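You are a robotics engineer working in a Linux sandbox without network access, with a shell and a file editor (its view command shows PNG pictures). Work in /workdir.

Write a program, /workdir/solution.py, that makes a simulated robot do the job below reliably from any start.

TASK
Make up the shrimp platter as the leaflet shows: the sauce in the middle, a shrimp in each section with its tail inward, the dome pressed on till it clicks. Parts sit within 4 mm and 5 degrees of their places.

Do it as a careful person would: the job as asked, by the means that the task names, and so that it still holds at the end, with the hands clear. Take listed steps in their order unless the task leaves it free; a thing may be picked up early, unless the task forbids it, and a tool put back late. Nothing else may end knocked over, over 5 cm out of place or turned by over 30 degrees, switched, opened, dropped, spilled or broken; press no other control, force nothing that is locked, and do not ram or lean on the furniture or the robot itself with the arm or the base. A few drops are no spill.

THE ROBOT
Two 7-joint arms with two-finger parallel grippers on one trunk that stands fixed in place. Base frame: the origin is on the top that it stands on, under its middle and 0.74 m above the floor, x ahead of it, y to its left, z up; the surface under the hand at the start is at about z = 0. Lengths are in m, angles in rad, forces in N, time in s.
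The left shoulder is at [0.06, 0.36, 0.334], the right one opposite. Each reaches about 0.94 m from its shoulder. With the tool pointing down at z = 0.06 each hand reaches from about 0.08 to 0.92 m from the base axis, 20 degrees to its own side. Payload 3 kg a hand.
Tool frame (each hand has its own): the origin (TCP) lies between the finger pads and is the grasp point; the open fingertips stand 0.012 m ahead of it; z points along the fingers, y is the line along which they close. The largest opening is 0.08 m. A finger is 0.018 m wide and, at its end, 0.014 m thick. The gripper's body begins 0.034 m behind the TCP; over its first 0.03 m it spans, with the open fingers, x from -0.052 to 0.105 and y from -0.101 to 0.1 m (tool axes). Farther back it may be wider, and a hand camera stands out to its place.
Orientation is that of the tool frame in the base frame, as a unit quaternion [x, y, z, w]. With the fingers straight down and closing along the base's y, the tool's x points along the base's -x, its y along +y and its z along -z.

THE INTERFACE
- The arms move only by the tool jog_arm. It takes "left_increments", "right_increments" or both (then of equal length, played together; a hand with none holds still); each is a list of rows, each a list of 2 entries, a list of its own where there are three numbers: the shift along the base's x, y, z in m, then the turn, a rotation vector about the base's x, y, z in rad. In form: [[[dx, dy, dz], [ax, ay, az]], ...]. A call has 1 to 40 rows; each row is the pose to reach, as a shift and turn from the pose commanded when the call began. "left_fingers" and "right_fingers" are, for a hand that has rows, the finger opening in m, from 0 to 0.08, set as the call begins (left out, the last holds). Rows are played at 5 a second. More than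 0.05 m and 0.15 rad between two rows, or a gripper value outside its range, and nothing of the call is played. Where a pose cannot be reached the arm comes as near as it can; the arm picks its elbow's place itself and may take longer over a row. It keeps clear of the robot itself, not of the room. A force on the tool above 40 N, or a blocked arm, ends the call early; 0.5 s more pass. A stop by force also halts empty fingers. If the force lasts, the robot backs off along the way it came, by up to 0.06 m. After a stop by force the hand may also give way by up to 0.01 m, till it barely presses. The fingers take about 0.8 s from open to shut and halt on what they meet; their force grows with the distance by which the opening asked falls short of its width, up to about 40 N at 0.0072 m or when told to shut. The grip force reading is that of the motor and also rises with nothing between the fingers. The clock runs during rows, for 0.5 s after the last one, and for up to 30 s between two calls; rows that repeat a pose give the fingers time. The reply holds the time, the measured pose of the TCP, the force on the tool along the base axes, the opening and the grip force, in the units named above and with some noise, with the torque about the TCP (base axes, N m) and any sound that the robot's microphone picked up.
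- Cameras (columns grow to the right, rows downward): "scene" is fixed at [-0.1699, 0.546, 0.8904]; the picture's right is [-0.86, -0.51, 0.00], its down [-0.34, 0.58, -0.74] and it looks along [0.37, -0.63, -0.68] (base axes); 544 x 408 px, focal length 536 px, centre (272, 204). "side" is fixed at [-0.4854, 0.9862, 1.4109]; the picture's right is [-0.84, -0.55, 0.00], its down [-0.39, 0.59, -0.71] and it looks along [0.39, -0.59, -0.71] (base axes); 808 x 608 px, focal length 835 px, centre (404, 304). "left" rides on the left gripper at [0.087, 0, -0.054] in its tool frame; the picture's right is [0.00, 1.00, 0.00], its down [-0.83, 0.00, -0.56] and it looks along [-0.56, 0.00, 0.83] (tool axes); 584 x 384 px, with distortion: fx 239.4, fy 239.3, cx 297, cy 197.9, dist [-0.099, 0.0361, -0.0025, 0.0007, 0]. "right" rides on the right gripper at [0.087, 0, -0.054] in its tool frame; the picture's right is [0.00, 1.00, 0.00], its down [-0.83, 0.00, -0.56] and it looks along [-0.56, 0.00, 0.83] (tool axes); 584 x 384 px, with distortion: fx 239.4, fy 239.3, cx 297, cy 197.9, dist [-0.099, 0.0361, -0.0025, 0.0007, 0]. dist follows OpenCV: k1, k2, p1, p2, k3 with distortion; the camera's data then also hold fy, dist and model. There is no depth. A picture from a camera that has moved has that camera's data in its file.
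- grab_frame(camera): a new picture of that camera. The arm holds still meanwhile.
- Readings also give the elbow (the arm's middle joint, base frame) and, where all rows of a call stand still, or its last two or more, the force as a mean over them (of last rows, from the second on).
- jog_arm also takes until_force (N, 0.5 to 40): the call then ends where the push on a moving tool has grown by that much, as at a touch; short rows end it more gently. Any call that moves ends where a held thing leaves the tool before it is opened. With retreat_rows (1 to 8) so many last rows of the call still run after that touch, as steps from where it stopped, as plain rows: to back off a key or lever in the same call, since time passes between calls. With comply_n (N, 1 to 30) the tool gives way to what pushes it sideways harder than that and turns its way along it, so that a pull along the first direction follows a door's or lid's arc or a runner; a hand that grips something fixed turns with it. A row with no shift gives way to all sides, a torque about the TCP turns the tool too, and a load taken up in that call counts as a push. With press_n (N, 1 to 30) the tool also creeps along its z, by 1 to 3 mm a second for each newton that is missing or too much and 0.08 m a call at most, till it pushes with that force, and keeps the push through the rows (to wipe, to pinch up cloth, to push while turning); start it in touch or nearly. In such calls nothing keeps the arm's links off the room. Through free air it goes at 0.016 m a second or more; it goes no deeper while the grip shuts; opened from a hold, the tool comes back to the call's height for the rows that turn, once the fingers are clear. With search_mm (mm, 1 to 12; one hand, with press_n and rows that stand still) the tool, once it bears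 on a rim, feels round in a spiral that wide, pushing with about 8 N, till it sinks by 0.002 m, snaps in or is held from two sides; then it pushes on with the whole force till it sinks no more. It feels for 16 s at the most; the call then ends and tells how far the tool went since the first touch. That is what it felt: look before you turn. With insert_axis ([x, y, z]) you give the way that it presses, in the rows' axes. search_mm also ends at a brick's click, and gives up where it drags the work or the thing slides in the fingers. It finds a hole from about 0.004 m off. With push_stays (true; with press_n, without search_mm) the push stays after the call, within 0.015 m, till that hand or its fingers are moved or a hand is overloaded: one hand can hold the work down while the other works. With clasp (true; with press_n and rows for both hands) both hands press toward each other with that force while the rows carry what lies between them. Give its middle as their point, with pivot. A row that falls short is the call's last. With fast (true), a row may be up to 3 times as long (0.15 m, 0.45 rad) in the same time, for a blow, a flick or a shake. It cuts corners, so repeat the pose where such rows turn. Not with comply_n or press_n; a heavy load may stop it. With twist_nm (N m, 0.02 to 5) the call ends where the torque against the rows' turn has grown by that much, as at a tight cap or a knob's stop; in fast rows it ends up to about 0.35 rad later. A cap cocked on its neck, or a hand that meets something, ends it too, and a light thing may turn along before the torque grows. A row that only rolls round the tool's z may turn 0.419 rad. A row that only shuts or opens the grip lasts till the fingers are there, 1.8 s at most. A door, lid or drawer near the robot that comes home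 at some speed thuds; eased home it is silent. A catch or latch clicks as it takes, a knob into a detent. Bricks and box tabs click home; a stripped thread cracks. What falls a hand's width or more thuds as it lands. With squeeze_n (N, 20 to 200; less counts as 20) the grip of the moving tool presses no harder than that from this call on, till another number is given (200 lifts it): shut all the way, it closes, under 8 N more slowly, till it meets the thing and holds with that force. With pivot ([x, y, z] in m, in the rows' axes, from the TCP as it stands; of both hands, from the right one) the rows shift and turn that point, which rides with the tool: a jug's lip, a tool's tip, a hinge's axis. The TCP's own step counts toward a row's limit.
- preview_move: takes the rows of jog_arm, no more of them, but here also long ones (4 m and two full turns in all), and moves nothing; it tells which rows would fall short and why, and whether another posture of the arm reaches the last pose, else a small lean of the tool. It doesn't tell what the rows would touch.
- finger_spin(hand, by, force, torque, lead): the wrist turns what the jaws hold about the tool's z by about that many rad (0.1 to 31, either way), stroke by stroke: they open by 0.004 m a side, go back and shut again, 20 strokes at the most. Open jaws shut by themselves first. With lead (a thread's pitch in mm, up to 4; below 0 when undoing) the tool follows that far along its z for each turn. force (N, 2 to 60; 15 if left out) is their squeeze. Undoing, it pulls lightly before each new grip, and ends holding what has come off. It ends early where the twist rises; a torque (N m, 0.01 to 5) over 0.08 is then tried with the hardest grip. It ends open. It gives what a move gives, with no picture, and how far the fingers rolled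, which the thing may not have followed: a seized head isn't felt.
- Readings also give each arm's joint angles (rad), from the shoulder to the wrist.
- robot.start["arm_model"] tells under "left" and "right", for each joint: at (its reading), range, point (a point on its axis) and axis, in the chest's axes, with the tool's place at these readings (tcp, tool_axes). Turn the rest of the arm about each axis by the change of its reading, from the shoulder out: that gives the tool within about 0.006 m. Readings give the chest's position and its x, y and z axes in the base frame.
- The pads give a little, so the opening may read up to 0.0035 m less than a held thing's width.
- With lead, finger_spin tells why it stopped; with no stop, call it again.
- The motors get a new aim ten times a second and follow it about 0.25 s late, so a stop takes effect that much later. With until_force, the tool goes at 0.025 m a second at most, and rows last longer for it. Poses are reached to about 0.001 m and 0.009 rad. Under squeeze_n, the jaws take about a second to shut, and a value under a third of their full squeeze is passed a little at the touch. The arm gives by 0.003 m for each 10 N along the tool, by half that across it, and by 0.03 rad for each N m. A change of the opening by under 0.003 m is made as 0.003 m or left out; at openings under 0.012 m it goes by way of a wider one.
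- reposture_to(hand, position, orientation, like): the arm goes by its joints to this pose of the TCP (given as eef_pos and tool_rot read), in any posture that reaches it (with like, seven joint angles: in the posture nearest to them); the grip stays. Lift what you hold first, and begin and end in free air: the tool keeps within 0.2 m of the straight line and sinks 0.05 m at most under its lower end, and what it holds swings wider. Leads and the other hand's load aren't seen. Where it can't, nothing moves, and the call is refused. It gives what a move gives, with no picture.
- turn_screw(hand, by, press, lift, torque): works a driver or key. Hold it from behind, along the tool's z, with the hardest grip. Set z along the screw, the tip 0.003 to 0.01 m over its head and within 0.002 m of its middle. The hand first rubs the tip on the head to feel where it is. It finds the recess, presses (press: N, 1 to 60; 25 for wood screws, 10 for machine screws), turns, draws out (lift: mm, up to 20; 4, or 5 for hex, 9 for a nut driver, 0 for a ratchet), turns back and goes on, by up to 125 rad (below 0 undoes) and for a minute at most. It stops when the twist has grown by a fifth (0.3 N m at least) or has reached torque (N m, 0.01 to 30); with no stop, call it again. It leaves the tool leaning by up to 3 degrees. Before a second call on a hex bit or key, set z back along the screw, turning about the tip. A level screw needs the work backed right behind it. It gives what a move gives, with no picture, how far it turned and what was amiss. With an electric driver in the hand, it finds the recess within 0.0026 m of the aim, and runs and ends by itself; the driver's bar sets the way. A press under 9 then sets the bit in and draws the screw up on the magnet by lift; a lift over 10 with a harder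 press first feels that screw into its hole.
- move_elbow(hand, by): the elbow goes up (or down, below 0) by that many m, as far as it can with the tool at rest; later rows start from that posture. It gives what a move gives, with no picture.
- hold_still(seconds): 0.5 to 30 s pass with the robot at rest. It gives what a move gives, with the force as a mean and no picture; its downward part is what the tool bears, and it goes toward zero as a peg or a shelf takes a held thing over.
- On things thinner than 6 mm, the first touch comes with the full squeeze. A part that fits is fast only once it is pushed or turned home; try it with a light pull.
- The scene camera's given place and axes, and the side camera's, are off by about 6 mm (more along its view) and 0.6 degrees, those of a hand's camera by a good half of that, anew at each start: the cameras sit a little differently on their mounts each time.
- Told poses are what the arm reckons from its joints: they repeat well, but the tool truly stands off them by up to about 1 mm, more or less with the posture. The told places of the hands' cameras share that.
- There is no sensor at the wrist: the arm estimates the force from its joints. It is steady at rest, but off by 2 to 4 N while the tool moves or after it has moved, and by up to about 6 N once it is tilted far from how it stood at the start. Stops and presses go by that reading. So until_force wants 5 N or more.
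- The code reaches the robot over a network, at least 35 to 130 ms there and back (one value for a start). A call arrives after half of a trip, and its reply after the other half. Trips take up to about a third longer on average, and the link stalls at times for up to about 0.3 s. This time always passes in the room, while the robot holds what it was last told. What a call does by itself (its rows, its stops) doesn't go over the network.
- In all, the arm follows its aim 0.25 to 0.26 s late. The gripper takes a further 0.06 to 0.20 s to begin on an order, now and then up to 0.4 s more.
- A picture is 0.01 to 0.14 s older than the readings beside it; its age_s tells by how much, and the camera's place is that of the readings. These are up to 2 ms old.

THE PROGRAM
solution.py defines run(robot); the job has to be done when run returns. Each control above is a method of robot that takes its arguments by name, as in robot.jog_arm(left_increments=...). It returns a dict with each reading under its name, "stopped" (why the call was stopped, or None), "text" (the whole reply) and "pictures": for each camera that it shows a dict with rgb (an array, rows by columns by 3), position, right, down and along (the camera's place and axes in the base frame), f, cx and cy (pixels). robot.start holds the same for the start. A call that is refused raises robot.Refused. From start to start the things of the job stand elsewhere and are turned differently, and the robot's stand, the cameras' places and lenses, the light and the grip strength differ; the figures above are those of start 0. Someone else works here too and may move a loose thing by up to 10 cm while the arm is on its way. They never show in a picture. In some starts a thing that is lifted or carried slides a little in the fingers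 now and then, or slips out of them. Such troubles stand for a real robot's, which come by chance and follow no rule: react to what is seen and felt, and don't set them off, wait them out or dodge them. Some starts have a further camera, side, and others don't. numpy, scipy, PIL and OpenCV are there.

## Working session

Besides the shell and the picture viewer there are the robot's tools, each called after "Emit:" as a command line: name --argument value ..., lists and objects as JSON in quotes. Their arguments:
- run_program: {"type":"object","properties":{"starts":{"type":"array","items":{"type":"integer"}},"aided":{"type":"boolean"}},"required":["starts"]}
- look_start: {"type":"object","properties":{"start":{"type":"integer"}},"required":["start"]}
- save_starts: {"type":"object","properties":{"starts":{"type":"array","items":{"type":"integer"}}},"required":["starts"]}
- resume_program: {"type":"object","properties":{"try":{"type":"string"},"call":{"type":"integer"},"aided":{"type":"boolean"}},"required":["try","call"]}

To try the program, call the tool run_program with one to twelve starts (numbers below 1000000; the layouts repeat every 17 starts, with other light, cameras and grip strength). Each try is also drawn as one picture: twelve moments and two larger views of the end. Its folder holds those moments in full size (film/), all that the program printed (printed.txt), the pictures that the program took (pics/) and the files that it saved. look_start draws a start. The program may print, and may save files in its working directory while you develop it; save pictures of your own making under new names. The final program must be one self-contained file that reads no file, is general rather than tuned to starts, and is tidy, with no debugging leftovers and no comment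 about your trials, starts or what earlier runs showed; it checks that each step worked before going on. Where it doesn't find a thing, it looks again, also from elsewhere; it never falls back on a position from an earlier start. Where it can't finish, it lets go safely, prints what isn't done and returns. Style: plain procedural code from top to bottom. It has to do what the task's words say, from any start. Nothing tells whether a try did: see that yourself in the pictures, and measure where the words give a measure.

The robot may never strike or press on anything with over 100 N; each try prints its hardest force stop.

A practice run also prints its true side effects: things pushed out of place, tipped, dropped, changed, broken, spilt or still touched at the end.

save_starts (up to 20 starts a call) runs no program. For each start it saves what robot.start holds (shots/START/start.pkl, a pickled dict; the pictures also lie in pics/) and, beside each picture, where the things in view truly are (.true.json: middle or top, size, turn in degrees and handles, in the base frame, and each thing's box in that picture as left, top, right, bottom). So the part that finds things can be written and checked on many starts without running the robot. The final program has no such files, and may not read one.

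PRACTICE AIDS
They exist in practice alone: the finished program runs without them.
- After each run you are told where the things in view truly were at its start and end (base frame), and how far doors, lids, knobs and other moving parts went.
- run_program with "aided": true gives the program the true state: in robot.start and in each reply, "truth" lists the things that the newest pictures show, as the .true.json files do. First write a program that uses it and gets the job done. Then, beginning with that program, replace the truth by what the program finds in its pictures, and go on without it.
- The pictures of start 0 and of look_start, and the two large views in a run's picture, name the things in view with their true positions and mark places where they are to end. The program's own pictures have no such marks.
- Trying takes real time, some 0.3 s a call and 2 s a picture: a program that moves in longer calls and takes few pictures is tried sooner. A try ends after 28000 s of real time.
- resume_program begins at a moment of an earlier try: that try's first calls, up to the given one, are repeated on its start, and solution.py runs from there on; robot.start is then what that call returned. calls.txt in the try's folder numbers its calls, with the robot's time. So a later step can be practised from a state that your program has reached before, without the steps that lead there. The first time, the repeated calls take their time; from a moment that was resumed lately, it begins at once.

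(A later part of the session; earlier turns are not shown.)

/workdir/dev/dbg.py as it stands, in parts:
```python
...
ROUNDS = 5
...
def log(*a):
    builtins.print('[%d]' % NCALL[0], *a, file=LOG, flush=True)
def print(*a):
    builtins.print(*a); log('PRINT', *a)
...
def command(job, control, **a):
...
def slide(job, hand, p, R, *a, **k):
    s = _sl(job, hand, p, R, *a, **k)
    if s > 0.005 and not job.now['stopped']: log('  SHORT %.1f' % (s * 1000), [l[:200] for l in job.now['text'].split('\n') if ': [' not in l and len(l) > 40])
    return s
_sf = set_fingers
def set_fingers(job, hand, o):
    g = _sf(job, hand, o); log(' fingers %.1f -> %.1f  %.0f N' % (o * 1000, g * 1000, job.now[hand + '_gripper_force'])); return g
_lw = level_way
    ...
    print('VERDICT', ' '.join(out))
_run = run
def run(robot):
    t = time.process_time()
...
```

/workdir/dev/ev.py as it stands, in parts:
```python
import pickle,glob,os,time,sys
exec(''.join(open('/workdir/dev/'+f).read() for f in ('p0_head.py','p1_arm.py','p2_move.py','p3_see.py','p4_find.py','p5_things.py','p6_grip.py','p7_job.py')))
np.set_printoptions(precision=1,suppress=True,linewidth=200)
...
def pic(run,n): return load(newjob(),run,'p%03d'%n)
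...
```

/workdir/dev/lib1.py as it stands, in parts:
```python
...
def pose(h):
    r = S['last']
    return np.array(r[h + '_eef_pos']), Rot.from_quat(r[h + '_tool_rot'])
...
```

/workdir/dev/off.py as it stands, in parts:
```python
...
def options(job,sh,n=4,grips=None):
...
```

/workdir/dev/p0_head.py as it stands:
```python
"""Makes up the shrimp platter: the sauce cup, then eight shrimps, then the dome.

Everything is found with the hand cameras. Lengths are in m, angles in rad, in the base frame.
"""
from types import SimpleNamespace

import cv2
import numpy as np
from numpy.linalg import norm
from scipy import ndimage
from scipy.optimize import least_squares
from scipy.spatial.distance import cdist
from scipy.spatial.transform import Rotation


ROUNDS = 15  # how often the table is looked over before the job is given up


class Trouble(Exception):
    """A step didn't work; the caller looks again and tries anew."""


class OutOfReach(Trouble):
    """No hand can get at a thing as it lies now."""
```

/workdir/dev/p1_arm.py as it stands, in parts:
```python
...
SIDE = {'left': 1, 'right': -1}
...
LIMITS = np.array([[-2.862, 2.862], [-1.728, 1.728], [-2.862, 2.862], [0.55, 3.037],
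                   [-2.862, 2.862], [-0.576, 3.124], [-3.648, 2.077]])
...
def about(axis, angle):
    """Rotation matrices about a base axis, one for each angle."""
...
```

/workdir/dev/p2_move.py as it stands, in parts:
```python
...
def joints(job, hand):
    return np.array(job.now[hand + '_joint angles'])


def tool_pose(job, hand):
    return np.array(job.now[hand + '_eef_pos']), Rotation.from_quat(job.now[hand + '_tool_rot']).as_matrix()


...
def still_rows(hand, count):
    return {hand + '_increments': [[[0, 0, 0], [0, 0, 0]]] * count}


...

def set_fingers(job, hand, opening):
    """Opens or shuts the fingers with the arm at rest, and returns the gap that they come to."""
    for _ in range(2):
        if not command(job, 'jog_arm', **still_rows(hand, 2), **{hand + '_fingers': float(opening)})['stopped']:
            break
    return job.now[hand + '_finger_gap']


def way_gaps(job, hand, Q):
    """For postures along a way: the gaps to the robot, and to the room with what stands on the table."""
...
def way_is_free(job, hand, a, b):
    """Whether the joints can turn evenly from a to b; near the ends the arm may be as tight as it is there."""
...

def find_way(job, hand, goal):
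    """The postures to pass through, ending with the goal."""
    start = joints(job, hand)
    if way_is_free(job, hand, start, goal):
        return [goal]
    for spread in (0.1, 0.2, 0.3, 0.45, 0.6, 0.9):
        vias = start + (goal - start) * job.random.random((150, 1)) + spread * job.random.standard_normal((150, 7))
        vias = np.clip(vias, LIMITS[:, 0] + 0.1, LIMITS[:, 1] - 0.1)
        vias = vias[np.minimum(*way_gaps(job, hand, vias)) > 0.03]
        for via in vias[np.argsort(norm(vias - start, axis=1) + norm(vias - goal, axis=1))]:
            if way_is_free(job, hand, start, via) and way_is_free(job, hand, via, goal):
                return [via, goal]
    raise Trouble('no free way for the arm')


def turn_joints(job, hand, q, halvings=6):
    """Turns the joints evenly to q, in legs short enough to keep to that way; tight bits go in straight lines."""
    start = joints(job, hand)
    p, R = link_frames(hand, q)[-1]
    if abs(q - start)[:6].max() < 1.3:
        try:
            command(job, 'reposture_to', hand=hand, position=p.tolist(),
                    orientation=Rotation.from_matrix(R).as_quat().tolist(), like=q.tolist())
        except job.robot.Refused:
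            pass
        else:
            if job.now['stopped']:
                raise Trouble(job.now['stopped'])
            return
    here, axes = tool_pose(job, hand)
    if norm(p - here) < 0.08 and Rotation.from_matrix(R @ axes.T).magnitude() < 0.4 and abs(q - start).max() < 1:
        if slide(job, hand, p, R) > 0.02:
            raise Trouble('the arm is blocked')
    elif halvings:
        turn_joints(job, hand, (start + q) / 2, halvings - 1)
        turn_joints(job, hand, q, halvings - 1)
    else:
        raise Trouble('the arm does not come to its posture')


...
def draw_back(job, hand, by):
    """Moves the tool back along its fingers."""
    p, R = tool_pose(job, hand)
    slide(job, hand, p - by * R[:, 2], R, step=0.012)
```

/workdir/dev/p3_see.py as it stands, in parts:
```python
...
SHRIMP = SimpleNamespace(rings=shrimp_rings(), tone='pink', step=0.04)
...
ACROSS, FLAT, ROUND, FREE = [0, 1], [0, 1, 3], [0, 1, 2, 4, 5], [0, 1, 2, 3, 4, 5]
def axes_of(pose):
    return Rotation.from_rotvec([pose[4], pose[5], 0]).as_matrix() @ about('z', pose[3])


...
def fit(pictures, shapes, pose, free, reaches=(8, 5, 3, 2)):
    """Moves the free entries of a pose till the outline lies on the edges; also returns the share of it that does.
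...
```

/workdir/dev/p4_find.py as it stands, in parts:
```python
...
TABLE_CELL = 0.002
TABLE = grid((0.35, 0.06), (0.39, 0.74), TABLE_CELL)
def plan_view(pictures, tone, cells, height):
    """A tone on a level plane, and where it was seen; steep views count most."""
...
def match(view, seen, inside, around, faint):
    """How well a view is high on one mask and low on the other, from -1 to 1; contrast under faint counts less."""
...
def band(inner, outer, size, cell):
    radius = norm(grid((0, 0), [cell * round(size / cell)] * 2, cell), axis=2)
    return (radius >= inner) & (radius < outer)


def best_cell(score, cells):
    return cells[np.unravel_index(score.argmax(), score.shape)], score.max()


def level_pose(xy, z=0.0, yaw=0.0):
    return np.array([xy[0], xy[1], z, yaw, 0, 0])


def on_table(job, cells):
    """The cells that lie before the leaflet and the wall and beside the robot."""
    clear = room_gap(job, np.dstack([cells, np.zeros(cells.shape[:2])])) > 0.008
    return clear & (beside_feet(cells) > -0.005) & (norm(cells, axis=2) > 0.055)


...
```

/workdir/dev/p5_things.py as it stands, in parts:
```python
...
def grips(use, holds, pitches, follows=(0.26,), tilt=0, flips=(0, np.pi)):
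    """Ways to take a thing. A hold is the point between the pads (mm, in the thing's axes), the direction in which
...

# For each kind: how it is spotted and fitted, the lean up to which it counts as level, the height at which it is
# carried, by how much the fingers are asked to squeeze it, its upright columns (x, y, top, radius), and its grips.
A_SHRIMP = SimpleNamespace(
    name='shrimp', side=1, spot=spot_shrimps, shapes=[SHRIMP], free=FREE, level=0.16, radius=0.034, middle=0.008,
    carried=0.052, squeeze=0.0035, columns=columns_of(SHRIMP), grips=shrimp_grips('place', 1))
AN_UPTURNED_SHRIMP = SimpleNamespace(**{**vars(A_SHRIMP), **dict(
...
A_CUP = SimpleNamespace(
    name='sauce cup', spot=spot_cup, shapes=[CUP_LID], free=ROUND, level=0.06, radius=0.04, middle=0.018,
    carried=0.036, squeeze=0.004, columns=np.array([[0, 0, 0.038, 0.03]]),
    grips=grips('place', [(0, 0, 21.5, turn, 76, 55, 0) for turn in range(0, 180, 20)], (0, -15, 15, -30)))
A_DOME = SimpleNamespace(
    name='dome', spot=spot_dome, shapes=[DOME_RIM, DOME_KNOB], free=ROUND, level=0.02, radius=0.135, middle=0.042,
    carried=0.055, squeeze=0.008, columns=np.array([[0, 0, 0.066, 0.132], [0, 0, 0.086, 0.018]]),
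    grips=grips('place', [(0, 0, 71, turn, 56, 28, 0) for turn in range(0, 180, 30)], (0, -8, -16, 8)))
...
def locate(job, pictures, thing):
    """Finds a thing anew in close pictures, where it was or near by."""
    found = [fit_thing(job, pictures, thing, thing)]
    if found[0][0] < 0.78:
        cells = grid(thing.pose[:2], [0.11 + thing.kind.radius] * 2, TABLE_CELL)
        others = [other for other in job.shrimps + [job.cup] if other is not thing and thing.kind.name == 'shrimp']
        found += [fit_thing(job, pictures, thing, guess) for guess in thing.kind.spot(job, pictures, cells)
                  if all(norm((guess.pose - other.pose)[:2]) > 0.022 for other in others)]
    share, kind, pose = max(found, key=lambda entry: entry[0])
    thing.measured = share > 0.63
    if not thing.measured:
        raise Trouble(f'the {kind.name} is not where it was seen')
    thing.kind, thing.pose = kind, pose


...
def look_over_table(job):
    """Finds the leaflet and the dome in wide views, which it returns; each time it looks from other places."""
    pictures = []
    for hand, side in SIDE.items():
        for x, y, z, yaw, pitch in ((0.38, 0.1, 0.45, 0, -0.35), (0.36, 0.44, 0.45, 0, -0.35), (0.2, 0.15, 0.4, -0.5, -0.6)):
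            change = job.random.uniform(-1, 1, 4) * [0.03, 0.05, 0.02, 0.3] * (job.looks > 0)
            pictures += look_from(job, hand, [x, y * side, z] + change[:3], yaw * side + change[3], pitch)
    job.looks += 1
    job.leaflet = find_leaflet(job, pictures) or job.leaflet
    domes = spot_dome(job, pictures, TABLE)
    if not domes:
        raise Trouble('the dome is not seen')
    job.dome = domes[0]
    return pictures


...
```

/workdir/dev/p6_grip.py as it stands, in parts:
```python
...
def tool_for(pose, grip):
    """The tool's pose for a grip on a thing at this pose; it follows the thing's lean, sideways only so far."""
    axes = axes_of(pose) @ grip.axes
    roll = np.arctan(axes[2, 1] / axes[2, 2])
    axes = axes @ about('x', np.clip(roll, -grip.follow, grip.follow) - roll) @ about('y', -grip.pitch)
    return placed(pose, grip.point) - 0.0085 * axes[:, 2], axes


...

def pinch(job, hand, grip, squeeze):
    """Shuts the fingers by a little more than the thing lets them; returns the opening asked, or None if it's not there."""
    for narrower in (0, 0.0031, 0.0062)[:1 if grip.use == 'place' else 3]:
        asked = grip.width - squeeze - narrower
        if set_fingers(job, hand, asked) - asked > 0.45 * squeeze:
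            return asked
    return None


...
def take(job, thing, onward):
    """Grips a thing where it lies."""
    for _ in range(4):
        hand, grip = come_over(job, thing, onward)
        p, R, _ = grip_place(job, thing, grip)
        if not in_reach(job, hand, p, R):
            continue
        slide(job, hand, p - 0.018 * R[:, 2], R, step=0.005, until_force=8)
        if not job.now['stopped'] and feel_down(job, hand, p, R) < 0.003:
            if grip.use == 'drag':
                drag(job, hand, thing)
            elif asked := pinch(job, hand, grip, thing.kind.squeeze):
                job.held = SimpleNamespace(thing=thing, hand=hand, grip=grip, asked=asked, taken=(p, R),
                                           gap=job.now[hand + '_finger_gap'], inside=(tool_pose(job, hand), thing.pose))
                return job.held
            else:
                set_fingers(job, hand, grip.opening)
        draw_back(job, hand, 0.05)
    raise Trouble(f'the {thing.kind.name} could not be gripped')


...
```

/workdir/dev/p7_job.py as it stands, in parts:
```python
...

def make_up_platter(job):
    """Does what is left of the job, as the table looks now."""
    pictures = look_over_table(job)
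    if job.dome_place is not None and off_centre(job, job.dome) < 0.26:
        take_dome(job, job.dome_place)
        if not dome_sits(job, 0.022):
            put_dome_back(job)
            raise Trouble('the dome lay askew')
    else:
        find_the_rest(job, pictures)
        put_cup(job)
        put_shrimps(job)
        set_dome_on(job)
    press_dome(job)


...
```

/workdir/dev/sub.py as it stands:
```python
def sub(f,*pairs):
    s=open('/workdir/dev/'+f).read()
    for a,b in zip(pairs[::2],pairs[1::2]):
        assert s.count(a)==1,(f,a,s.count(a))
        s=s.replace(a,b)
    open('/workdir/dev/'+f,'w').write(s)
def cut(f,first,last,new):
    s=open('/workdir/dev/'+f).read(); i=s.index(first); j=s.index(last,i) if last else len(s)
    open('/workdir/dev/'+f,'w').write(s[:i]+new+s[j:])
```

```bash
cd /workdir/dev && cat > fix1.py <<'EOF'
from sub import *
# squeeze limit
sub('p2_move.py','''def set_fingers(job, hand, opening):
    """Opens or shuts the fingers with the arm at rest, and returns the gap that they come to."""
    for _ in range(2):
        if not command(job, 'jog_arm', **still_rows(hand, 2), **{hand + '_fingers': float(opening)})['stopped']:
            break
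''','''def set_fingers(job, hand, opening, **options):
    """Opens or shuts the fingers with the arm at rest, and returns the gap that they come to."""
    options[hand + '_fingers'] = float(opening)
    for _ in range(2):
        if not command(job, 'jog_arm', **still_rows(hand, 2), **options)['stopped']:
            break
''')
sub('p6_grip.py','''def pinch(job, hand, grip, squeeze):
    """Shuts the fingers by a little more than the thing lets them; returns the opening asked, or None if it's not there."""
    for narrower in (0, 0.0031, 0.0062)[:1 if grip.use == 'place' else 3]:
        asked = grip.width - squeeze - narrower
        if set_fingers(job, hand, asked) - asked > 0.45 * squeeze:
''','''def pinch(job, hand, grip, kind):
    """Asks the fingers to shut a little past the thing's width; returns that opening, or None if they meet nothing."""
    for narrower in (0, 0.0031, 0.0062)[:1 if grip.use == 'place' else 3]:
        asked = grip.width - kind.squeeze - narrower
        if set_fingers(job, hand, asked, squeeze_n=kind.force) - asked > 0.4 * kind.squeeze:
''','pinch(job, hand, grip, thing.kind.squeeze)','pinch(job, hand, grip, thing.kind)',
'''    axes = axes_of(pose) @ grip.axes
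    roll =''','''    axes = (about('z', pose[3]) if grip.use in ('turn', 'drag') else axes_of(pose)) @ grip.axes
    roll =''')
sub('p5_things.py','''# For each kind: how it is spotted and fitted, the lean up to which it counts as level, the height at which it is
# carried, by how much the fingers are asked to squeeze it, its upright columns (x, y, top, radius), and its grips.''',
'''# For each kind: how it is spotted and fitted, the share of its outline that must show, the lean up to which it counts
# as level, the height at which it is carried, by how much and with what force at most the fingers squeeze it, its
# upright columns (x, y, top, radius), and its grips.''',
'''shapes=[SHRIMP], free=FREE, level=0.16, radius=0.034, middle=0.008,
    carried=0.052, squeeze=0.0035, columns''','''shapes=[SHRIMP], free=FREE, share=0.63, level=0.16, radius=0.034,
    middle=0.008, carried=0.052, squeeze=0.0035, force=20, columns''',
'''free=ROUND, level=0.06, radius=0.04, middle=0.018,
    carried=0.036, squeeze=0.004, columns''','''free=ROUND, share=0.63, level=0.06, radius=0.04,
    middle=0.018, carried=0.036, squeeze=0.004, force=20, columns''',
'''free=ROUND, level=0.02, radius=0.135, middle=0.042,
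    carried=0.055, squeeze=0.008, columns''','''free=ROUND, share=0.42, level=0.02, radius=0.135,
    middle=0.042, carried=0.055, squeeze=0.008, force=200,
    columns''',
'thing.measured = share > 0.63','thing.measured = share > kind.share')
cut('p2_move.py','def find_way','def turn_joints','''def find_way(job, hand, goal):
    """The postures to pass through, ending with the goal. Ways grow from both ends till two of them meet."""
    start = joints(job, hand)
    if way_is_free(job, hand, start, goal):
        return [goal]
    trees = [[start]], [[goal]]
    for spread, tries in ((0.1, 0), (0.2, 0), (0.3, 0), (0.45, 0), (0.3, 2), (0.6, 2), (0.9, 2), (1.2, 2)):
        vias = start + (goal - start) * job.random.random((150, 1)) + spread * job.random.standard_normal((150, 7))
        vias = np.clip(vias, LIMITS[:, 0] + 0.1, LIMITS[:, 1] - 0.1)
        vias = vias[np.minimum(*way_gaps(job, hand, vias)) > 0.025]
        for via in vias[np.argsort(norm(vias - start, axis=1) + norm(vias - goal, axis=1))]:
            ways = []
            for tree in trees:
                near = tree[:1] + sorted(tree[1:], key=lambda way: norm(way[-1] - via))[:tries]
                ways.append(next((way for way in near if way_is_free(job, hand, way[-1], via)), None))
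                if ways[-1]:
                    tree.append(ways[-1] + [via])
            if all(ways):
                return ways[0][1:] + [via] + ways[1][::-1]
    raise Trouble('no free way for the arm')


''')
sub('p7_job.py','''    for hand, side in SIDE.items():
        p, R = tool_pose(job, hand)
        slide(job, hand, np.array([0.42, side * max(0.25, side * p[1]), 0.4]), R, step=0.04)
    for _ in range(ROUNDS):''','''    raise_hands(job)
    for _ in range(ROUNDS):''','''def make_up_platter(job):''','''def raise_hands(job):
    """Brings both hands up and back from the leaflet, whose place isn't known yet."""
    for hand, side in SIDE.items():
        p, R = tool_pose(job, hand)
        slide(job, hand, np.array([0.42, side * max(0.25, side * p[1]), 0.4]), R, step=0.04)


def make_up_platter(job):''')
sub('dbg.py','''def set_fingers(job, hand, o):
    g = _sf(job, hand, o);''','''def set_fingers(job, hand, o, **k):
    g = _sf(job, hand, o, **k);''','''_run = run
''','''_rh = raise_hands
def raise_hands(job):
    if job.now['time'] < 1: return _rh(job)
    for hand in SIDE:
        if tool_pose(job, hand)[0][2] < 0.14: draw_back(job, hand, 0.1)
_fw = find_way
def find_way(job, hand, goal):
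    t = time.process_time(); w = _fw(job, hand, goal)
    if len(w) > 2: log('  VIAS', len(w) - 1, 't %.1f' % (time.process_time() - t), goal)
    return w
_run = run
''')
EOF
python fix1.py && ./mk.sh dbg.py; cat ev.py; W=170 ./lg 027_start9 900 1100 "choose\|PRINT\|STOP\|found\|survey"; W=200 ./lg 027_start3 0 2000 "PRINT\|choose" | grep -B1 "no free"
```

```text
import pickle,glob,os,time,sys
exec(''.join(open('/workdir/dev/'+f).read() for f in ('p0_head.py','p1_arm.py','p2_move.py','p3_see.py','p4_find.py','p5_things.py','p6_grip.py','p7_job.py')))
np.set_printoptions(precision=1,suppress=True,linewidth=200)
RUNS=['010_start1','010_start7','010_start16','010_start9','010_start12','010_start6','014_start114','014_start107','014_start2','014_start109']
def newjob(): return SimpleNamespace(mount={h:np.zeros(6) for h in SIDE},wood={},leaflet=None)
def load(job,run,name):
    r=pickle.load(open(f'/workdir/runs/{run}/{name}.pkl','rb')); h=list(r['pictures'])[0]; job.now=r['now']
    if r['pictures'][h]['rgb'].ndim<3: r['pictures'][h]['rgb']=cv2.imdecode(r['pictures'][h]['rgb'],1)
    if 'state' in r: job.__dict__.update(r['state'])
    p=read_picture(job,h,r['pictures'][h]); p.truth=r.get('truth',[]); p.raw=r['pictures'][h]['rgb']; p.name=name; p.hand=h; p.tool=tool_pose(job,h); p.job=job; return p
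def pic(run,n): return load(newjob(),run,'p%03d'%n)
def names(run,pre): return sorted(os.path.basename(f)[:-4] for f in glob.glob(f'/workdir/runs/{run}/{pre}.pkl'))
def setup(run):
    job=newjob(); S=[load(job,run,n) for n in 'sl1 sl0 sl2 sr1 sr0 sr2'.split()]
    T=pickle.load(open(f'/workdir/runs/{run}/truth.pkl','rb')); job.g=lambda n:[o for o in T if n in o['name']]
    job.leaflet,job.platter,m=pickle.load(open(f'/workdir/dev/cache_{run}.pkl','rb'))
    for h in SIDE: job.mount[h][:]=m[h]
    return job,S
def save(name,img): cv2.imwrite('/workdir/dev/'+name,np.ascontiguousarray(img[...,::-1]) if img.ndim==3 else img)
def mosaic(tiles,w,name='m1.png'):
    tiles=list(tiles)+[tiles[0]*0]*(-len(tiles)%w); save(name,np.vstack([np.hstack(tiles[i:i+w]) for i in range(0,len(tiles),w)]))
def true_pose(p,name='cooked',near=None):
    near=p.tool[0] if near is None else near
    o=min([o for o in p.truth if name in o['name']],key=lambda o:norm(np.subtract(o['centre'],near)[:2]))
    return level_pose(o['centre'],o['centre'][2]-o['size'][2]/2,np.radians(o['yaw']))
def overlay(p,shapes,pose,k=3,half=70,reach=3,edges=False):
    im=cv2.resize(p.raw,None,fx=k,fy=k,interpolation=cv2.INTER_CUBIC)
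    for sh in shapes:
        pts,uv,n=outline(p,sh,pose)
        for u in uv: cv2.circle(im,tuple(((u+.5)*k).astype(int).tolist()),1,(0,255,0),-1)
        if edges:
            e=find_edges(p,sh,pose,reach)
            for u in e[1][e[3]]: cv2.circle(im,tuple(((u+.5)*k).astype(int).tolist()),1,(255,255,0),-1)
    if half is None: return im
    c=(project(p,pose[:3]+0.01*UP)*k).astype(int); im=np.pad(im,((half*k,)*2,(half*k,)*2,(0,0)))
    return im[c[1]:c[1]+2*half*k,c[0]:c[0]+2*half*k]
def gaps(hand,q,oq):
    P=ball_places(hand, q); out=[]
    for nm,B in (('mast',STAND_BALLS[5:21]),('brk',STAND_BALLS[:5]),('arm',arm_balls(OTHER[hand],oq))):
        G=cdist(P,B[:,:3])-B[:,3]-BALLS[:,3,None]; G[LINK_OF_BALL<2]=9; i,j=np.unravel_index(G.argmin(),G.shape)
        out.append('%s %.0f (L%d b%d %s)'%(nm,G.min()*1000,LINK_OF_BALL[i],i,(P[i]*100).round().astype(int)))
    return ' '.join(out)
def gaps(hand,q,oq):
    P=ball_places(hand,q); out=[]
    b=np.hypot(P[:,0]-.06,abs(P[:,1])-.36)-.1; f=np.where(P[:,2]>.145,np.hypot(np.maximum(b,0),P[:,2]-.145),b)-BALLS[:,3]
    O=arm_balls(OTHER[hand],oq)-[0,0,0,.03]
    for nm,G in [(nm,(cdist(P,B[:,:3])-B[:,3]-BALLS[:,3,None]).min(1)) for nm,B in (('mast',STAND_BALLS[5:21]),('brk',STAND_BALLS[:5]),('col',STAND_BALLS[21:]),('sh',O[:3]),('arm',O[3:]))]+[('foot',f)]:
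        a,h=G[(LINK_OF_BALL>=2)&(LINK_OF_BALL<6)].min()*1000,G[LINK_OF_BALL==6].min()*1000
        out.append('%s %s/%s'%(nm,'%.0f'%a if a<70 else '-','%.0f'%h if h<70 else '-') if min(a,h)<70 else '')
    return ' '.join(out)
[901] CH (0.339 -0.001 0.006 y-27.0 l12.1) left fetch [-3.5 -7. 7. ] op 30 dir -95 pitch 8 cost 2.0 rise 2.3 [ 0.9 0.2 0. 2.6 0. 0.3 -2.8]
[921] CH (0.340 0.000 0.008 y-38.9) left turn [18. 14. 7.] op 31 dir 0 pitch 20 cost 0.5 rise 1.4 [-0.2 0.4 0.9 2.5 0. 0.4 -1.6]
[926] CH (0.339 -0.001 0.006 y-39.1 l12.2) left fetch [-3.5 -7. 7. ] op 30 dir -95 pitch 8 follow 0.00 cost 1.5 rise 0.9 [ 1. 0.2 -0. 2.6 -0. 0.3 -2.9]
[946] CH (0.340 0.000 0.008 y-53.3) right turn [18. 14. 7.] op 31 dir 0 pitch 20 cost 0.5 rise 1.4 [ 0.7 0.4 0.2 2.2 -0. 0.9 -2.9]
[953] CH (0.340 -0.001 0.006 y-52.6 l11.9) right fetch [-3.5 -7. 7. ] op 30 dir -95 pitch 8 cost 2.0 rise 2.2 [ 1.1 0.2 -0.1 2.5 -0. 0.5 -1.1]
[976] CH (0.340 0.000 0.008 y56.1) left turn [18. 14. 7.] op 31 dir 0 pitch 20 cost 0.5 rise 1.4 [ 1.6 0.2 -0.6 2.9 0.1 -0.2 0.4]
[983] CH (0.341 0.000 0.006 y52.3 l12.8) right fetch [-3.5 -7. 7. ] op 30 dir 85 pitch -8 follow 0.00 cost 1.6 rise 1.1 [ 0.9 0.2 -0. 2.6 -0. 0.2 0.1]
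[1005] CH (0.340 0.000 0.008 y53.4) right turn [18. 14. 7.] op 31 dir 0 pitch 20 cost 0.5 rise 1.4 [ 2. 0.4 -0.8 2.4 -0. 0.5 1.8]
[1010] CH (0.340 0.001 0.006 y50.1 l12.9) left fetch [-3.5 -7. 7. ] op 30 dir 85 pitch -8 follow 0.00 cost 1.9 rise 1.5 [ 1.2 0.2 -0.2 2.5 -0.1 0.4 1.8]
[1036] CH (0.340 0.000 0.008 y-27.3) right turn [18. 14. 7.] op 31 dir 0 pitch 20 cost 0.5 rise 1.4 [ 1.1 0.4 -0.2 2.1 0. 0.9 -3.3]
[1043] CH (0.339 0.000 0.006 y-33.2 l12.4) right fetch [18. 11. 7.] op 31 dir -15 pitch 0 follow 0.00 cost 6.8 rise 0.0 [ 0.9 0.2 0. 2.5 -0. 0.4 -3. ]
[1073] CH (0.340 0.000 0.008 y55.1) right turn [18. 14. 7.] op 31 dir 0 pitch 20 cost 0.5 rise 1.4 [ 2. 0.4 -0.8 2.5 -0.1 0.5 1.8]
[1078] CH (0.341 -0.000 0.004 y56.6 l12.8) left fetch [-3.5 -7. 7. ] op 30 dir 85 pitch -8 follow 0.00 cost 2.9 rise 3.0 [ 1.2 0.2 -0.3 2.5 -0. 0.4 1.9]
[267] CH (0.038 -0.186 0.005 y170.0) left fetch [ 18. -11. 7.] op 31 dir -165 pitch 0 cost 5.0 rise 0.0 [-0.2 -1.2 1.8 2.2 1.4 1.2 -0.6]
[270] PRINT no free way for the arm
[324] CH (0.038 -0.186 0.005 y170.0) left fetch [ 19. -10. 7.] op 32 dir -150 pitch 0 cost 5.0 rise 0.0 [-0.2 -1.1 1.8 2.2 1.3 1.1 -0.4]
[324] PRINT no free way for the arm
```

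Emit:
resume_program --try "027_start9" --call 1040 --aided true

```text
start 9: the program ran to its end; ended at 1906 s after 181 calls; force stops 0; side effects: none; picture: runs/032_start9/film.png
truly, at the start (base frame, m): blue shrimp platter middle [0.368, 0.28, 0.012], turned -90.0 degrees; cocktail sauce cup middle [0.259, -0.101, 0.026], turned 178.0 degrees; cooked shrimp middle [0.197, 0.066, 0.012], turned 173.0 degrees; cooked shrimp middle [0.474, -0.23, 0.008], turned 9.0 degrees; cooked shrimp middle [0.497, -0.005, 0.016], turned -177.0 degrees; cooked shrimp middle [0.345, -0.003, 0.016], turned -17.0 degrees; cooked shrimp middle [0.502, 0.102, 0.015], turned 76.0 degrees; cooked shrimp middle [0.331, -0.141, 0.015], turned -172.0 degrees; cooked shrimp middle [0.124, -0.002, 0.008], turned -10.0 degrees; cooked shrimp middle [0.477, -0.108, 0.016], turned -87.0 degrees; clear platter dome middle [0.272, 0.613, 0.042], turned -106.0 degrees; shrimp platter leaflet middle [0.64, -0.109, 0.133], turned -90.0 degrees; blue cutting board middle [0.358, -0.01, 0.004], turned -90.0 degrees
truly, at the end (base frame, m): blue shrimp platter middle [0.368, 0.281, 0.012], turned -90.0 degrees; cocktail sauce cup middle [0.366, 0.282, 0.025], turned 43.0 degrees; cooked shrimp middle [0.37, 0.195, 0.015], turned -90.0 degrees; cooked shrimp middle [0.365, 0.368, 0.015], turned 88.0 degrees; cooked shrimp middle [0.426, 0.344, 0.015], turned 47.0 degrees; cooked shrimp middle [0.454, 0.284, 0.015], turned -2.0 degrees; cooked shrimp middle [0.308, 0.218, 0.015], turned -137.0 degrees; cooked shrimp middle [0.304, 0.341, 0.015], turned 136.0 degrees; cooked shrimp middle [0.28, 0.279, 0.015], turned 179.0 degrees; cooked shrimp middle [0.431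, 0.222, 0.015], turned -46.0 degrees; clear platter dome middle [0.368, 0.281, 0.056], turned -106.0 degrees; blue cutting board middle [0.358, -0.01, 0.004], turned -90.0 degrees
The shrimp platter is made up and its dome has clicked home.
VERDICT  cup 2.2 z25 0.7/0/0 1.0/-2/0 1.9/2/0 1.2/-2/0 0.3/-2/0 1.3/1/0 1.3/-1/0 0.9/-1/0 dome 0.0 z56
calls 181 pics 29 time 1906 cpu 22
```

```bash
cd /workdir/dev && W=190 ./lg 032_start9 0 2000 | grep -v "platter pic" | sed -n 1,70p
```

```text
[30] survey
[51] PP [6, 7, 8, 9, 10] (0.367 0.280 0.000 y0.0) [ 0. -0.] share 1.00
[51] locate sauce cup pic [6, 7, 8, 9, 10] (0.366 0.282 0.007 y0.0) moved 4.6 share 0.95 REL [-1.3 1.1] 0.0
[51] LS [6, 7, 8, 9, 10] (0.306 0.218 0.007 y-136.7) moved 2.8 share 0.87 REL [ 0.5 -0.6] -1.7
[51] LS [6, 7, 8, 9, 10] (0.369 0.195 0.007 y-90.5) moved 2.3 share 0.94 REL [-0.9 -0.2] -0.5
[51] LS [6, 7, 8, 9, 10] (0.280 0.279 0.007 y179.0) moved 2.0 share 0.96 REL [ 0.7 -0.7] -1.0
[51] LS [6, 7, 8, 9, 10] (0.364 0.368 0.007 y87.3) moved 3.3 share 0.94 REL [0.9 0.7] -2.7
[51] LS [6, 7, 8, 9, 10] (0.430 0.222 0.007 y-46.3) moved 2.8 share 0.92 REL [-0.3 1. ] -1.3
[51] LS [6, 7, 8, 9, 10] (0.425 0.344 0.007 y46.3) moved 2.7 share 0.90 REL [-0.4 1.4] 1.3
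[51] LS [6, 7, 8, 9, 10] (0.453 0.284 0.007 y-2.0) moved 2.8 share 0.87 REL [-0.2 1.1] -2.0
[51] found 8 upturned 1 platter (0.367 0.280 0.000 y0.0) board [355. -7.] [250. 282.] mount [ 1.8 0.9 5.8 -5.8 -2.9 -1.4] [-1.2 -0.5 3.3 1. -2.5 0.9]
[51] CH (0.338 0.002 0.005 y-30.0) left fetch [-3.5 -7. 7. ] op 30 dir 85 pitch 0 cost 0.9 rise 1.5 [ 0.9 0.2 -0. 2.6 0. 0.4 0.3]
[55] locate shrimpUP pic [11] (0.340 -0.000 0.007 y-28.9 l12.8) moved 3.8 share 0.98 err [-0.4 1. 2.2] yaw 0.0 tilt 168 
[55] CH (0.340 -0.000 0.007 y-28.9 l12.8) right turn [18. 14. 7.] op 31 dir 0 pitch 20 cost 1.5 rise 0.0 [ 1. 0.4 -0.1 2.1 -0. 0.9 -3.3]
[62] locate shrimpUP pic [12] (0.340 0.000 0.006 y-29.0 l12.2) moved 1.0 share 0.97 err [0.1 1.2 1.3] yaw 0.0 tilt 168 
[62] locate shrimpUP pic [11, 12] (0.340 -0.000 0.006 y-28.9 l12.6) moved 0.4 share 0.97 
[65] locate shrimpUP pic [13] (0.340 -0.000 0.006 y-27.7 l12.6) moved 0.2 share 0.98 err [0.4 0.8 1.3] yaw 0.0 tilt 168 
[65] locate shrimpUP pic [11, 12, 13] (0.340 -0.000 0.006 y-28.7 l12.2) moved 0.4 share 0.94 
[68] feel 0.7 [ 0.1 0.6 -0.3] z 24.6 F [0.8 0.9 1.1]
[69] fingers 17.5 -> 18.5 8 N
[70] fingers 14.4 -> 17.6 18 N
[84] fingers 40.0 -> 39.6 0 N
[85] CH (0.300 -0.040 0.008 y150.0) right place op 30 dir 95 pitch 0 cost 0.0 rise 0.0 [ 0.9 0.1 0. 2.7 -0. 0.3 -1.8]
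[90] LS [14] (0.318 -0.037 0.008 y172.1) moved 18.3 share 0.98 err [0. 0. 0.] yaw 0.1 
[90] CH (0.318 -0.037 0.008 y172.1) right place op 30 dir 95 pitch 0 cost 0.0 rise 0.0 [ 0.9 0.1 0. 2.7 -0. 0.3 -2.2]
[94] LS [15] (0.318 -0.036 0.008 y172.1) moved 0.4 share 0.97 err [0.4 0.3 0. ] yaw 0.1 
[97] LS [16] (0.318 -0.036 0.008 y172.1) moved 0.0 share 0.97 err [0.4 0.3 0. ] yaw 0.1 
[100] feel 0.6 [-0.3 -0. -0.5] z 24.0 F [0.6 0.2 2.3]
[101] fingers 16.5 -> 19.8 18 N
[114] PP [17] (0.367 0.280 0.000 y0.0) [0. 0.] share 0.84
[116] feel 0.5 [ 0.4 -0.2 -0.3] z 26.2 F [0.9 0.5 1.9]
[117] fingers 26.0 -> 25.7 0 N
[120] PP [18] (0.367 0.280 0.000 y0.0) [0. 0.] share 0.93
[120] LS [18] (0.304 0.340 0.007 y135.0) moved 3.3 share 0.99 err [0.5 0.4 0. ] yaw -1.0 REL [-0. 0.3] 0.0
[144] PP [19, 20, 21, 22, 23] (0.367 0.281 0.000 y0.0) [-0. 0.] share 1.00
[144] locate sauce cup pic [19, 20, 21, 22, 23] (0.365 0.282 0.007 y0.0) moved 0.2 share 0.96 REL [-1.4 1.1] 0.0
[144] LS [19, 20, 21, 22, 23] (0.303 0.341 0.007 y135.2) moved 1.0 share 0.93 REL [1. 0.2] 0.2
[144] LS [19, 20, 21, 22, 23] (0.306 0.218 0.007 y-136.6) moved 0.0 share 0.88 REL [ 0.4 -0.6] -1.6
[144] LS [19, 20, 21, 22, 23] (0.369 0.195 0.007 y-90.4) moved 0.0 share 0.94 REL [-0.9 -0.2] -0.4
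[144] LS [19, 20, 21, 22, 23] (0.280 0.279 0.007 y179.3) moved 0.1 share 0.94 REL [ 0.7 -0.7] -0.7
[144] LS [19, 20, 21, 22, 23] (0.364 0.368 0.007 y87.0) moved 0.1 share 0.92 REL [1. 0.6] -3.0
[144] LS [19, 20, 21, 22, 23] (0.430 0.222 0.007 y-46.4) moved 0.0 share 0.90 REL [-0.3 1. ] -1.4
[144] LS [19, 20, 21, 22, 23] (0.425 0.344 0.007 y46.2) moved 0.0 share 0.84 REL [-0.4 1.4] 1.2
[144] LS [19, 20, 21, 22, 23] (0.453 0.284 0.007 y-2.0) moved 0.1 share 0.84 REL [-0.2 1.1] -2.0
[144] choose dome (0.268 0.612 0.014 y0.0) left place [ 0. 0. 71.] op 56 dir 120 pitch -8 cost 0.7 rise 0.0 [-0.6 -0.3 -0.3 2.8 -0.2 0.7 -0.2]
[152] locate dome pic [24] (0.271 0.614 0.000 y0.0) moved 14.5 share 0.83 err [-0.6 1. 0. ] yaw 0.0 
[152] choose dome (0.271 0.614 0.000 y0.0) left place [ 0. 0. 71.] op 56 dir 120 pitch -8 cost 0.7 rise 0.0 [-0.5 -0.2 -0.3 2.8 -0.2 0.7 -0.2]
[155] locate dome pic [25] (0.271 0.613 0.000 y0.0) moved 0.2 share 0.82 err [-0.7 0.8 0. ] yaw 0.0 
[158] locate dome pic [26] (0.271 0.614 0.000 y0.0) moved 0.5 share 0.69 err [-0.4 1.1 0. ] yaw 0.0 
[161] feel 0.8 [-0.6 0.3 -0.4] z 79.7 F [-0.6 -0.3 -1.3]
[162] fingers 20.0 -> 28.8 34 N
[173] IH 27 dome shift 1.5 lean 0.4 share 0.94 gap 28.8 | before err [-0.1 0. 0.5] yaw 0.0 | seen err [-1.3 0.4 0.1] yaw 0.0
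[173] PP [27] (0.367 0.281 0.000 y0.0) [0. 0.] share 0.82
[175] feel 1.7 [-0. -0.8 -1.5] z 95.4 F [ 0.3 0.8 -0.5]
[176] STOP jog_arm 'snap' {'press_n': 26, 'insert_axis': [0, 0, -1]}
[176] press z [94.0, 662.4] [[-6.5, -4.2, 23.3], [-0.3, 0.3, 2.8]]
[178] fingers 56.0 -> 55.9 0 N
[179] SHORT 7.6 []
[181] locate dome pic [28] (0.367 0.281 0.014 y-0.0 l0.3) moved 1.7 share 0.86 err [-0.5 0.4 0.1] yaw 0.0 REL [0.2 0.4] -0.0
[181] PRINT The shrimp platter is made up and its dome has clicked home.
[181] PRINT VERDICT cup 2.2 z25 0.7/0/0 1.0/-2/0 1.9/2/0 1.2/-2/0 0.3/-2/0 1.3/1/0 1.3/-1/0 0.9/-1/0 dome 0.0 z56
[181] PRINT calls 181 pics 29 time 1906 cpu 22
```

View /workdir/runs/032_start9/film.png

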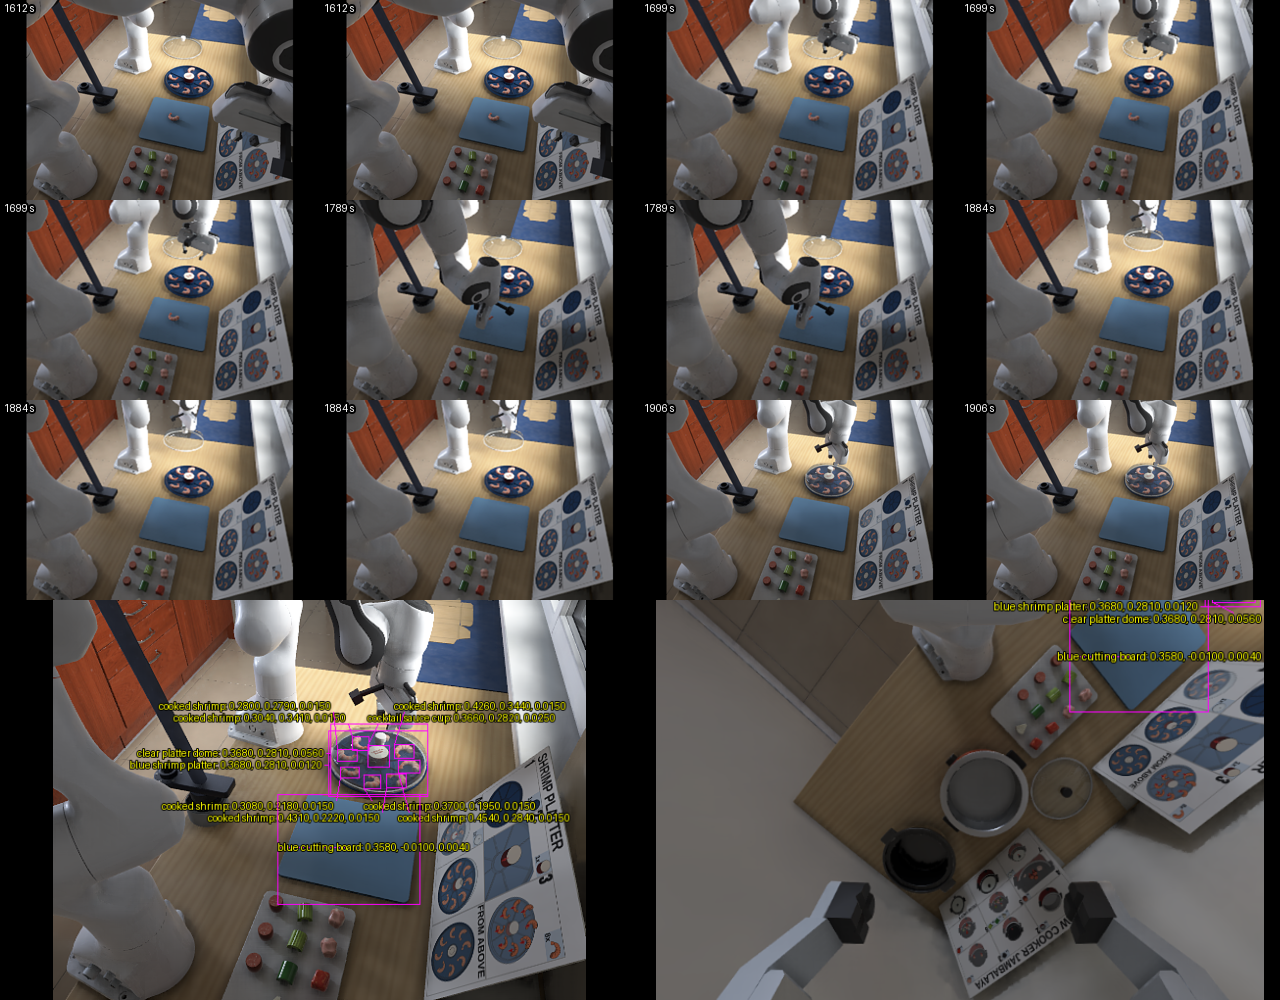

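```bash
cd /workdir/runs && for r in 028_start9 029_start9 030_start9 031_start9; do echo "== $r"; cat $r/printed.txt | cut -c1-200 | tail -12; wc -l $r/solution.py; done; cat 031_start9/solution.py | head -30; cd ../dev; W=200 ./lg 027_start9 1040 1300 | grep -v "PP\|locate\|LS" | head -40
```

```text
== 028_start9
2 028_start9/solution.py
== 029_start9
2 029_start9/solution.py
== 030_start9
0.0172 0.0202 21.1 None
5 030_start9/solution.py
== 031_start9
0.0155 0.0191 21.9 None
5 031_start9/solution.py
def run(robot):
    still = [[[0, 0, 0], [0, 0, 0]]] * 4
    for o in (0.0155,):
        r = robot.jog_arm(left_increments=still, left_fingers=o)
        print(o, r['left_finger_gap'], r['left_gripper_force'], r.get('heard'))
[1043] CH (0.339 0.000 0.006 y-33.2 l12.4) right fetch [18. 11. 7.] op 31 dir -15 pitch 0 follow 0.00 cost 6.8 rise 0.0 [ 0.9 0.2 0. 2.5 -0. 0.4 -3. ]
[1053] feel 0.6 [-0. 0. 0.6] z 23.6 F [0.5 1.4 2.1]
[1054] fingers 17.5 -> 18.7 8 N
[1055] fingers 14.4 -> 17.8 20 N
[1071] feel 0.3 [-0. -0.3 0.1] z 25.3 F [1.4 0.5 0.6]
[1072] fingers 31.0 -> 31.5 0 N
[1073] CH (0.340 0.000 0.008 y55.1) right turn [18. 14. 7.] op 31 dir 0 pitch 20 cost 0.5 rise 1.4 [ 2. 0.4 -0.8 2.5 -0.1 0.5 1.8]
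[1078] CH (0.341 -0.000 0.004 y56.6 l12.8) left fetch [-3.5 -7. 7. ] op 30 dir 85 pitch -8 follow 0.00 cost 2.9 rise 3.0 [ 1.2 0.2 -0.3 2.5 -0. 0.4 1.9]
[1093] feel 0.7 [-0.6 0.4 0.1] z 22.6 F [-0.5 0.3 -1.4]
[1094] fingers 16.5 -> 19.8 25 N
[1103] feel 0.6 [-0.5 0.3 0.1] z 27.5 F [-0.9 1. -1.9]
[1104] fingers 30.0 -> 29.7 0 N
[1105] PRINT the shrimps do not come to lie in their places
[1131] survey
[1151] found 8 upturned 1 platter (0.367 0.281 0.000 y0.0) board [357. -8.] [278. 252.] mount [ 1.8 1. 5.9 -5.3 -2.4 -1.8] [-1.2 -0.5 3.3 0.9 -3.1 0.7]
[1151] CH (0.338 0.002 0.005 y-50.0) left fetch [-3.5 -7. 7. ] op 30 dir 85 pitch 0 cost 0.9 rise 1.5 [ 1. 0.2 -0. 2.6 0. 0.4 -0. ]
[1155] CH (0.339 -0.001 0.007 y-51.9 l10.5) left fetch [-3.5 -7. 7. ] op 30 dir 85 pitch -8 follow 0.00 cost 0.9 rise 0.2 [ 0.9 0.2 0. 2.6 0. 0.3 -0.1]
[1165] feel 14.1 [ -0.5 0.2 -15.1] z 37.6 F [-0.8 -0.5 -1.2]
[1166] CH (0.339 -0.001 0.007 y-52.2 l11.0) left fetch [-3.5 -7. 7. ] op 30 dir 85 pitch 0 follow 0.00 cost 0.9 rise 1.3 [ 0.8 0.2 0.1 2.7 0. 0.1 -0.1]
[1175] feel 0.9 [0.6 0.6 0.4] z 23.1 F [-0.1 0.2 -1.5]
[1176] fingers 16.5 -> 19.8 22 N
[1185] feel 0.3 [ 0.1 -0.1 0.3] z 28.0 F [-0.3 0.7 -0.8]
[1186] fingers 30.0 -> 29.7 0 N
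[1187] CH (0.340 0.000 0.008 y60.1) left turn [18. 14. 7.] op 31 dir 0 pitch 20 cost 0.5 rise 1.4 [ 1.7 0.2 -0.8 2.8 -0. -0.2 0.5]
[1192] CH (0.343 -0.000 0.005 y58.0 l12.9) right fetch [-3.5 -7. 7. ] op 30 dir 85 pitch 0 follow 0.00 cost 2.5 rise 3.5 [ 0.8 0.2 0.1 2.7 -0. 0. -0. ]
[1206] feel 0.9 [ 0.7 -0.1 -0.4] z 23.9 F [0.1 0.2 2. ]
[1207] fingers 16.5 -> 19.8 23 N
[1218] feel 0.4 [-0. 0.3 -0.2] z 29.3 F [0. 0.3 1.4]
[1219] fingers 30.0 -> 29.7 0 N
[1220] CH (0.340 0.000 0.008 y-152.9) left turn [18. 14. 7.] op 31 dir 0 pitch 20 cost 0.5 rise 1.4 [ 1.1 0.4 -0.1 2.2 0. 0.9 -3.3]
[1227] CH (0.336 0.004 0.005 y-157.5 l12.1) left fetch [-3.5 -7. 7. ] op 30 dir 85 pitch -8 follow 0.00 cost 2.2 rise 2.1 [ 0.7 0.2 0.2 2.6 0.1 0.4 -2. ]
[1238] feel 0.8 [-0.5 0.4 -0.5] z 23.6 F [ 0.4 0.1 -1.1]
[1239] fingers 16.5 -> 19.8 24 N
[1250] feel 0.9 [-0.1 0.8 -0.4] z 27.5 F [0.2 1.8 0.6]
[1251] fingers 30.0 -> 29.7 0 N
[1252] CH (0.340 0.000 0.008 y-23.3) right turn [18. 14. 7.] op 31 dir 0 pitch 20 cost 0.5 rise 1.4 [ 1.1 0.4 -0.2 2.1 -0. 0.9 -3.4]
[1259] CH (0.339 -0.002 0.005 y-26.6 l12.9) right fetch [18. 14. 7.] op 31 dir 0 pitch 0 follow 0.00 cost 7.1 rise 0.0 [ 0.9 0.3 -0.1 2.4 -0. 0.5 -3.3]
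[1269] feel 0.6 [ 0.5 0.1 -0.3] z 23.9 F [-0.3 0.5 3. ]
[1270] fingers 17.5 -> 18.5 7 N
[1271] fingers 14.4 -> 17.4 22 N
```

```bash
cd /workdir/dev && cat > ds.py <<'EOF'
from ev import *
import re
def scores(job,pictures,P):
    cells=TABLE; beside = band(0.116, 0.122, 0.14, TABLE_CELL) | band(0.132, 0.138, 0.14, TABLE_CELL); out=[]
    for height in (0,0.014,0.028):
        white, seen = plan_view(pictures, 'white', cells, height + 0.005)
        rim = match(np.clip(white - cv2.GaussianBlur(white, (0, 0), 4), -0.15, 0.15), seen, band(0.125, 0.129, 0.14, TABLE_CELL), beside, 0.01)
        white, seen = plan_view(pictures, 'white', cells, height + 0.08)
        knob = match(white, seen, band(0, 0.012, 0.03, TABLE_CELL), band(0.02, 0.028, 0.03, TABLE_CELL), 0.05)
        out.append((rim + ndimage.maximum_filter(knob, 3)) * on_table(job, cells))
    return np.max(out,0)
for run in sys.argv[1:]:
    L=open(f'/workdir/runs/{run}/log.txt').read().split('\n')
    for i,l in enumerate(L):
        m=re.search(r'platter pic \[(\d+),',l)
        if m and 'survey' in L[i-1]:
            n=int(m.group(1)); pics=[pic(run,k) for k in range(max(0,n-6),n)]; job=pic(run,n).job
            for p in pics: p.mount=pics[0].job.mount[p.hand]
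            T=[o for p in pics for o in p.truth]; D=[o for o in T if 'dome' in o['name']][0]['centre']; P=[o for o in T if 'blue shrimp' in o['name']][0]['centre']
            S=scores(job,pics,P); d=norm(TABLE-D[:2],axis=2); dp=norm(TABLE-P[:2],axis=2)
            def sh(mask):
                xy,s=best_cell(S*mask,TABLE); return '%.2f/%.2f'%(s,max(fit(pics,A_DOME.shapes,level_pose(xy,h),ROUND,(8,5,3,2))[1] for h in (0,0.014)))
            print(run,n,'true',sh(d<0.02),'platter',sh(dp<0.05),'else',sh((d>0.05)&(dp>0.05)))
EOF
python ds.py 027_start9 027_start3 027_start12 027_start2 027_start7 022_start4 022_start1 022_start7
```

```text
027_start9 6 true 1.86/0.88 platter 0.81/0.22 else 0.91/0.23
027_start9 30 true 0.83/0.92 platter 1.02/0.28 else 0.85/0.23
027_start9 41 true 1.77/0.88 platter 0.96/0.36 else 0.96/0.21
027_start9 66 true 1.81/0.89 platter 0.97/0.36 else 1.02/0.21
027_start9 157 true 1.82/0.91 platter 0.90/0.27 else 1.05/0.22
027_start3 6 true 1.89/0.76 platter 0.80/0.33 else 0.89/0.21
027_start3 47 true 1.84/0.86 platter 1.03/0.30 else 0.86/0.18
027_start3 59 true 1.84/0.88 platter 1.00/0.30 else 0.85/0.19
027_start12 6 true 1.87/0.77 platter 1.12/0.37 else 0.94/0.24
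027_start12 49 true 1.93/0.82 platter 1.01/0.27 else 0.93/0.24
027_start2 6 true 1.80/0.78 platter 0.87/0.31 else 0.87/0.19
027_start2 41 true 1.90/0.90 platter 0.99/0.30 else 0.92/0.21
027_start7 6 true 1.88/0.71 platter 0.91/0.38 else 0.88/0.17
027_start7 78 true 1.87/0.81 platter 0.86/0.26 else 0.93/0.13
027_start7 92 true 1.88/0.87 platter 1.14/0.25 else 0.89/0.22
022_start4 6 true 1.86/0.69 platter 0.86/0.26 else 0.84/0.17
022_start4 59 true 1.88/0.88 platter 0.85/0.25 else 0.91/0.13
022_start1 6 true 1.82/0.69 platter 0.92/0.14 else 1.02/0.11
022_start1 65 true 1.79/0.80 platter 1.07/0.28 else 0.89/0.18
022_start7 6 true 1.87/0.70 platter 0.93/0.38 else 0.88/0.17
022_start7 32 true 1.89/0.82 platter 1.03/0.27 else 0.87/0.22
022_start7 63 true 1.89/0.88 platter 0.83/0.32 else 0.87/0.17
022_start7 88 true 1.88/0.90 platter 1.04/0.31 else 0.86/0.16
022_start7 116 true 1.89/0.86 platter 0.93/0.23 else 0.87/0.19
```

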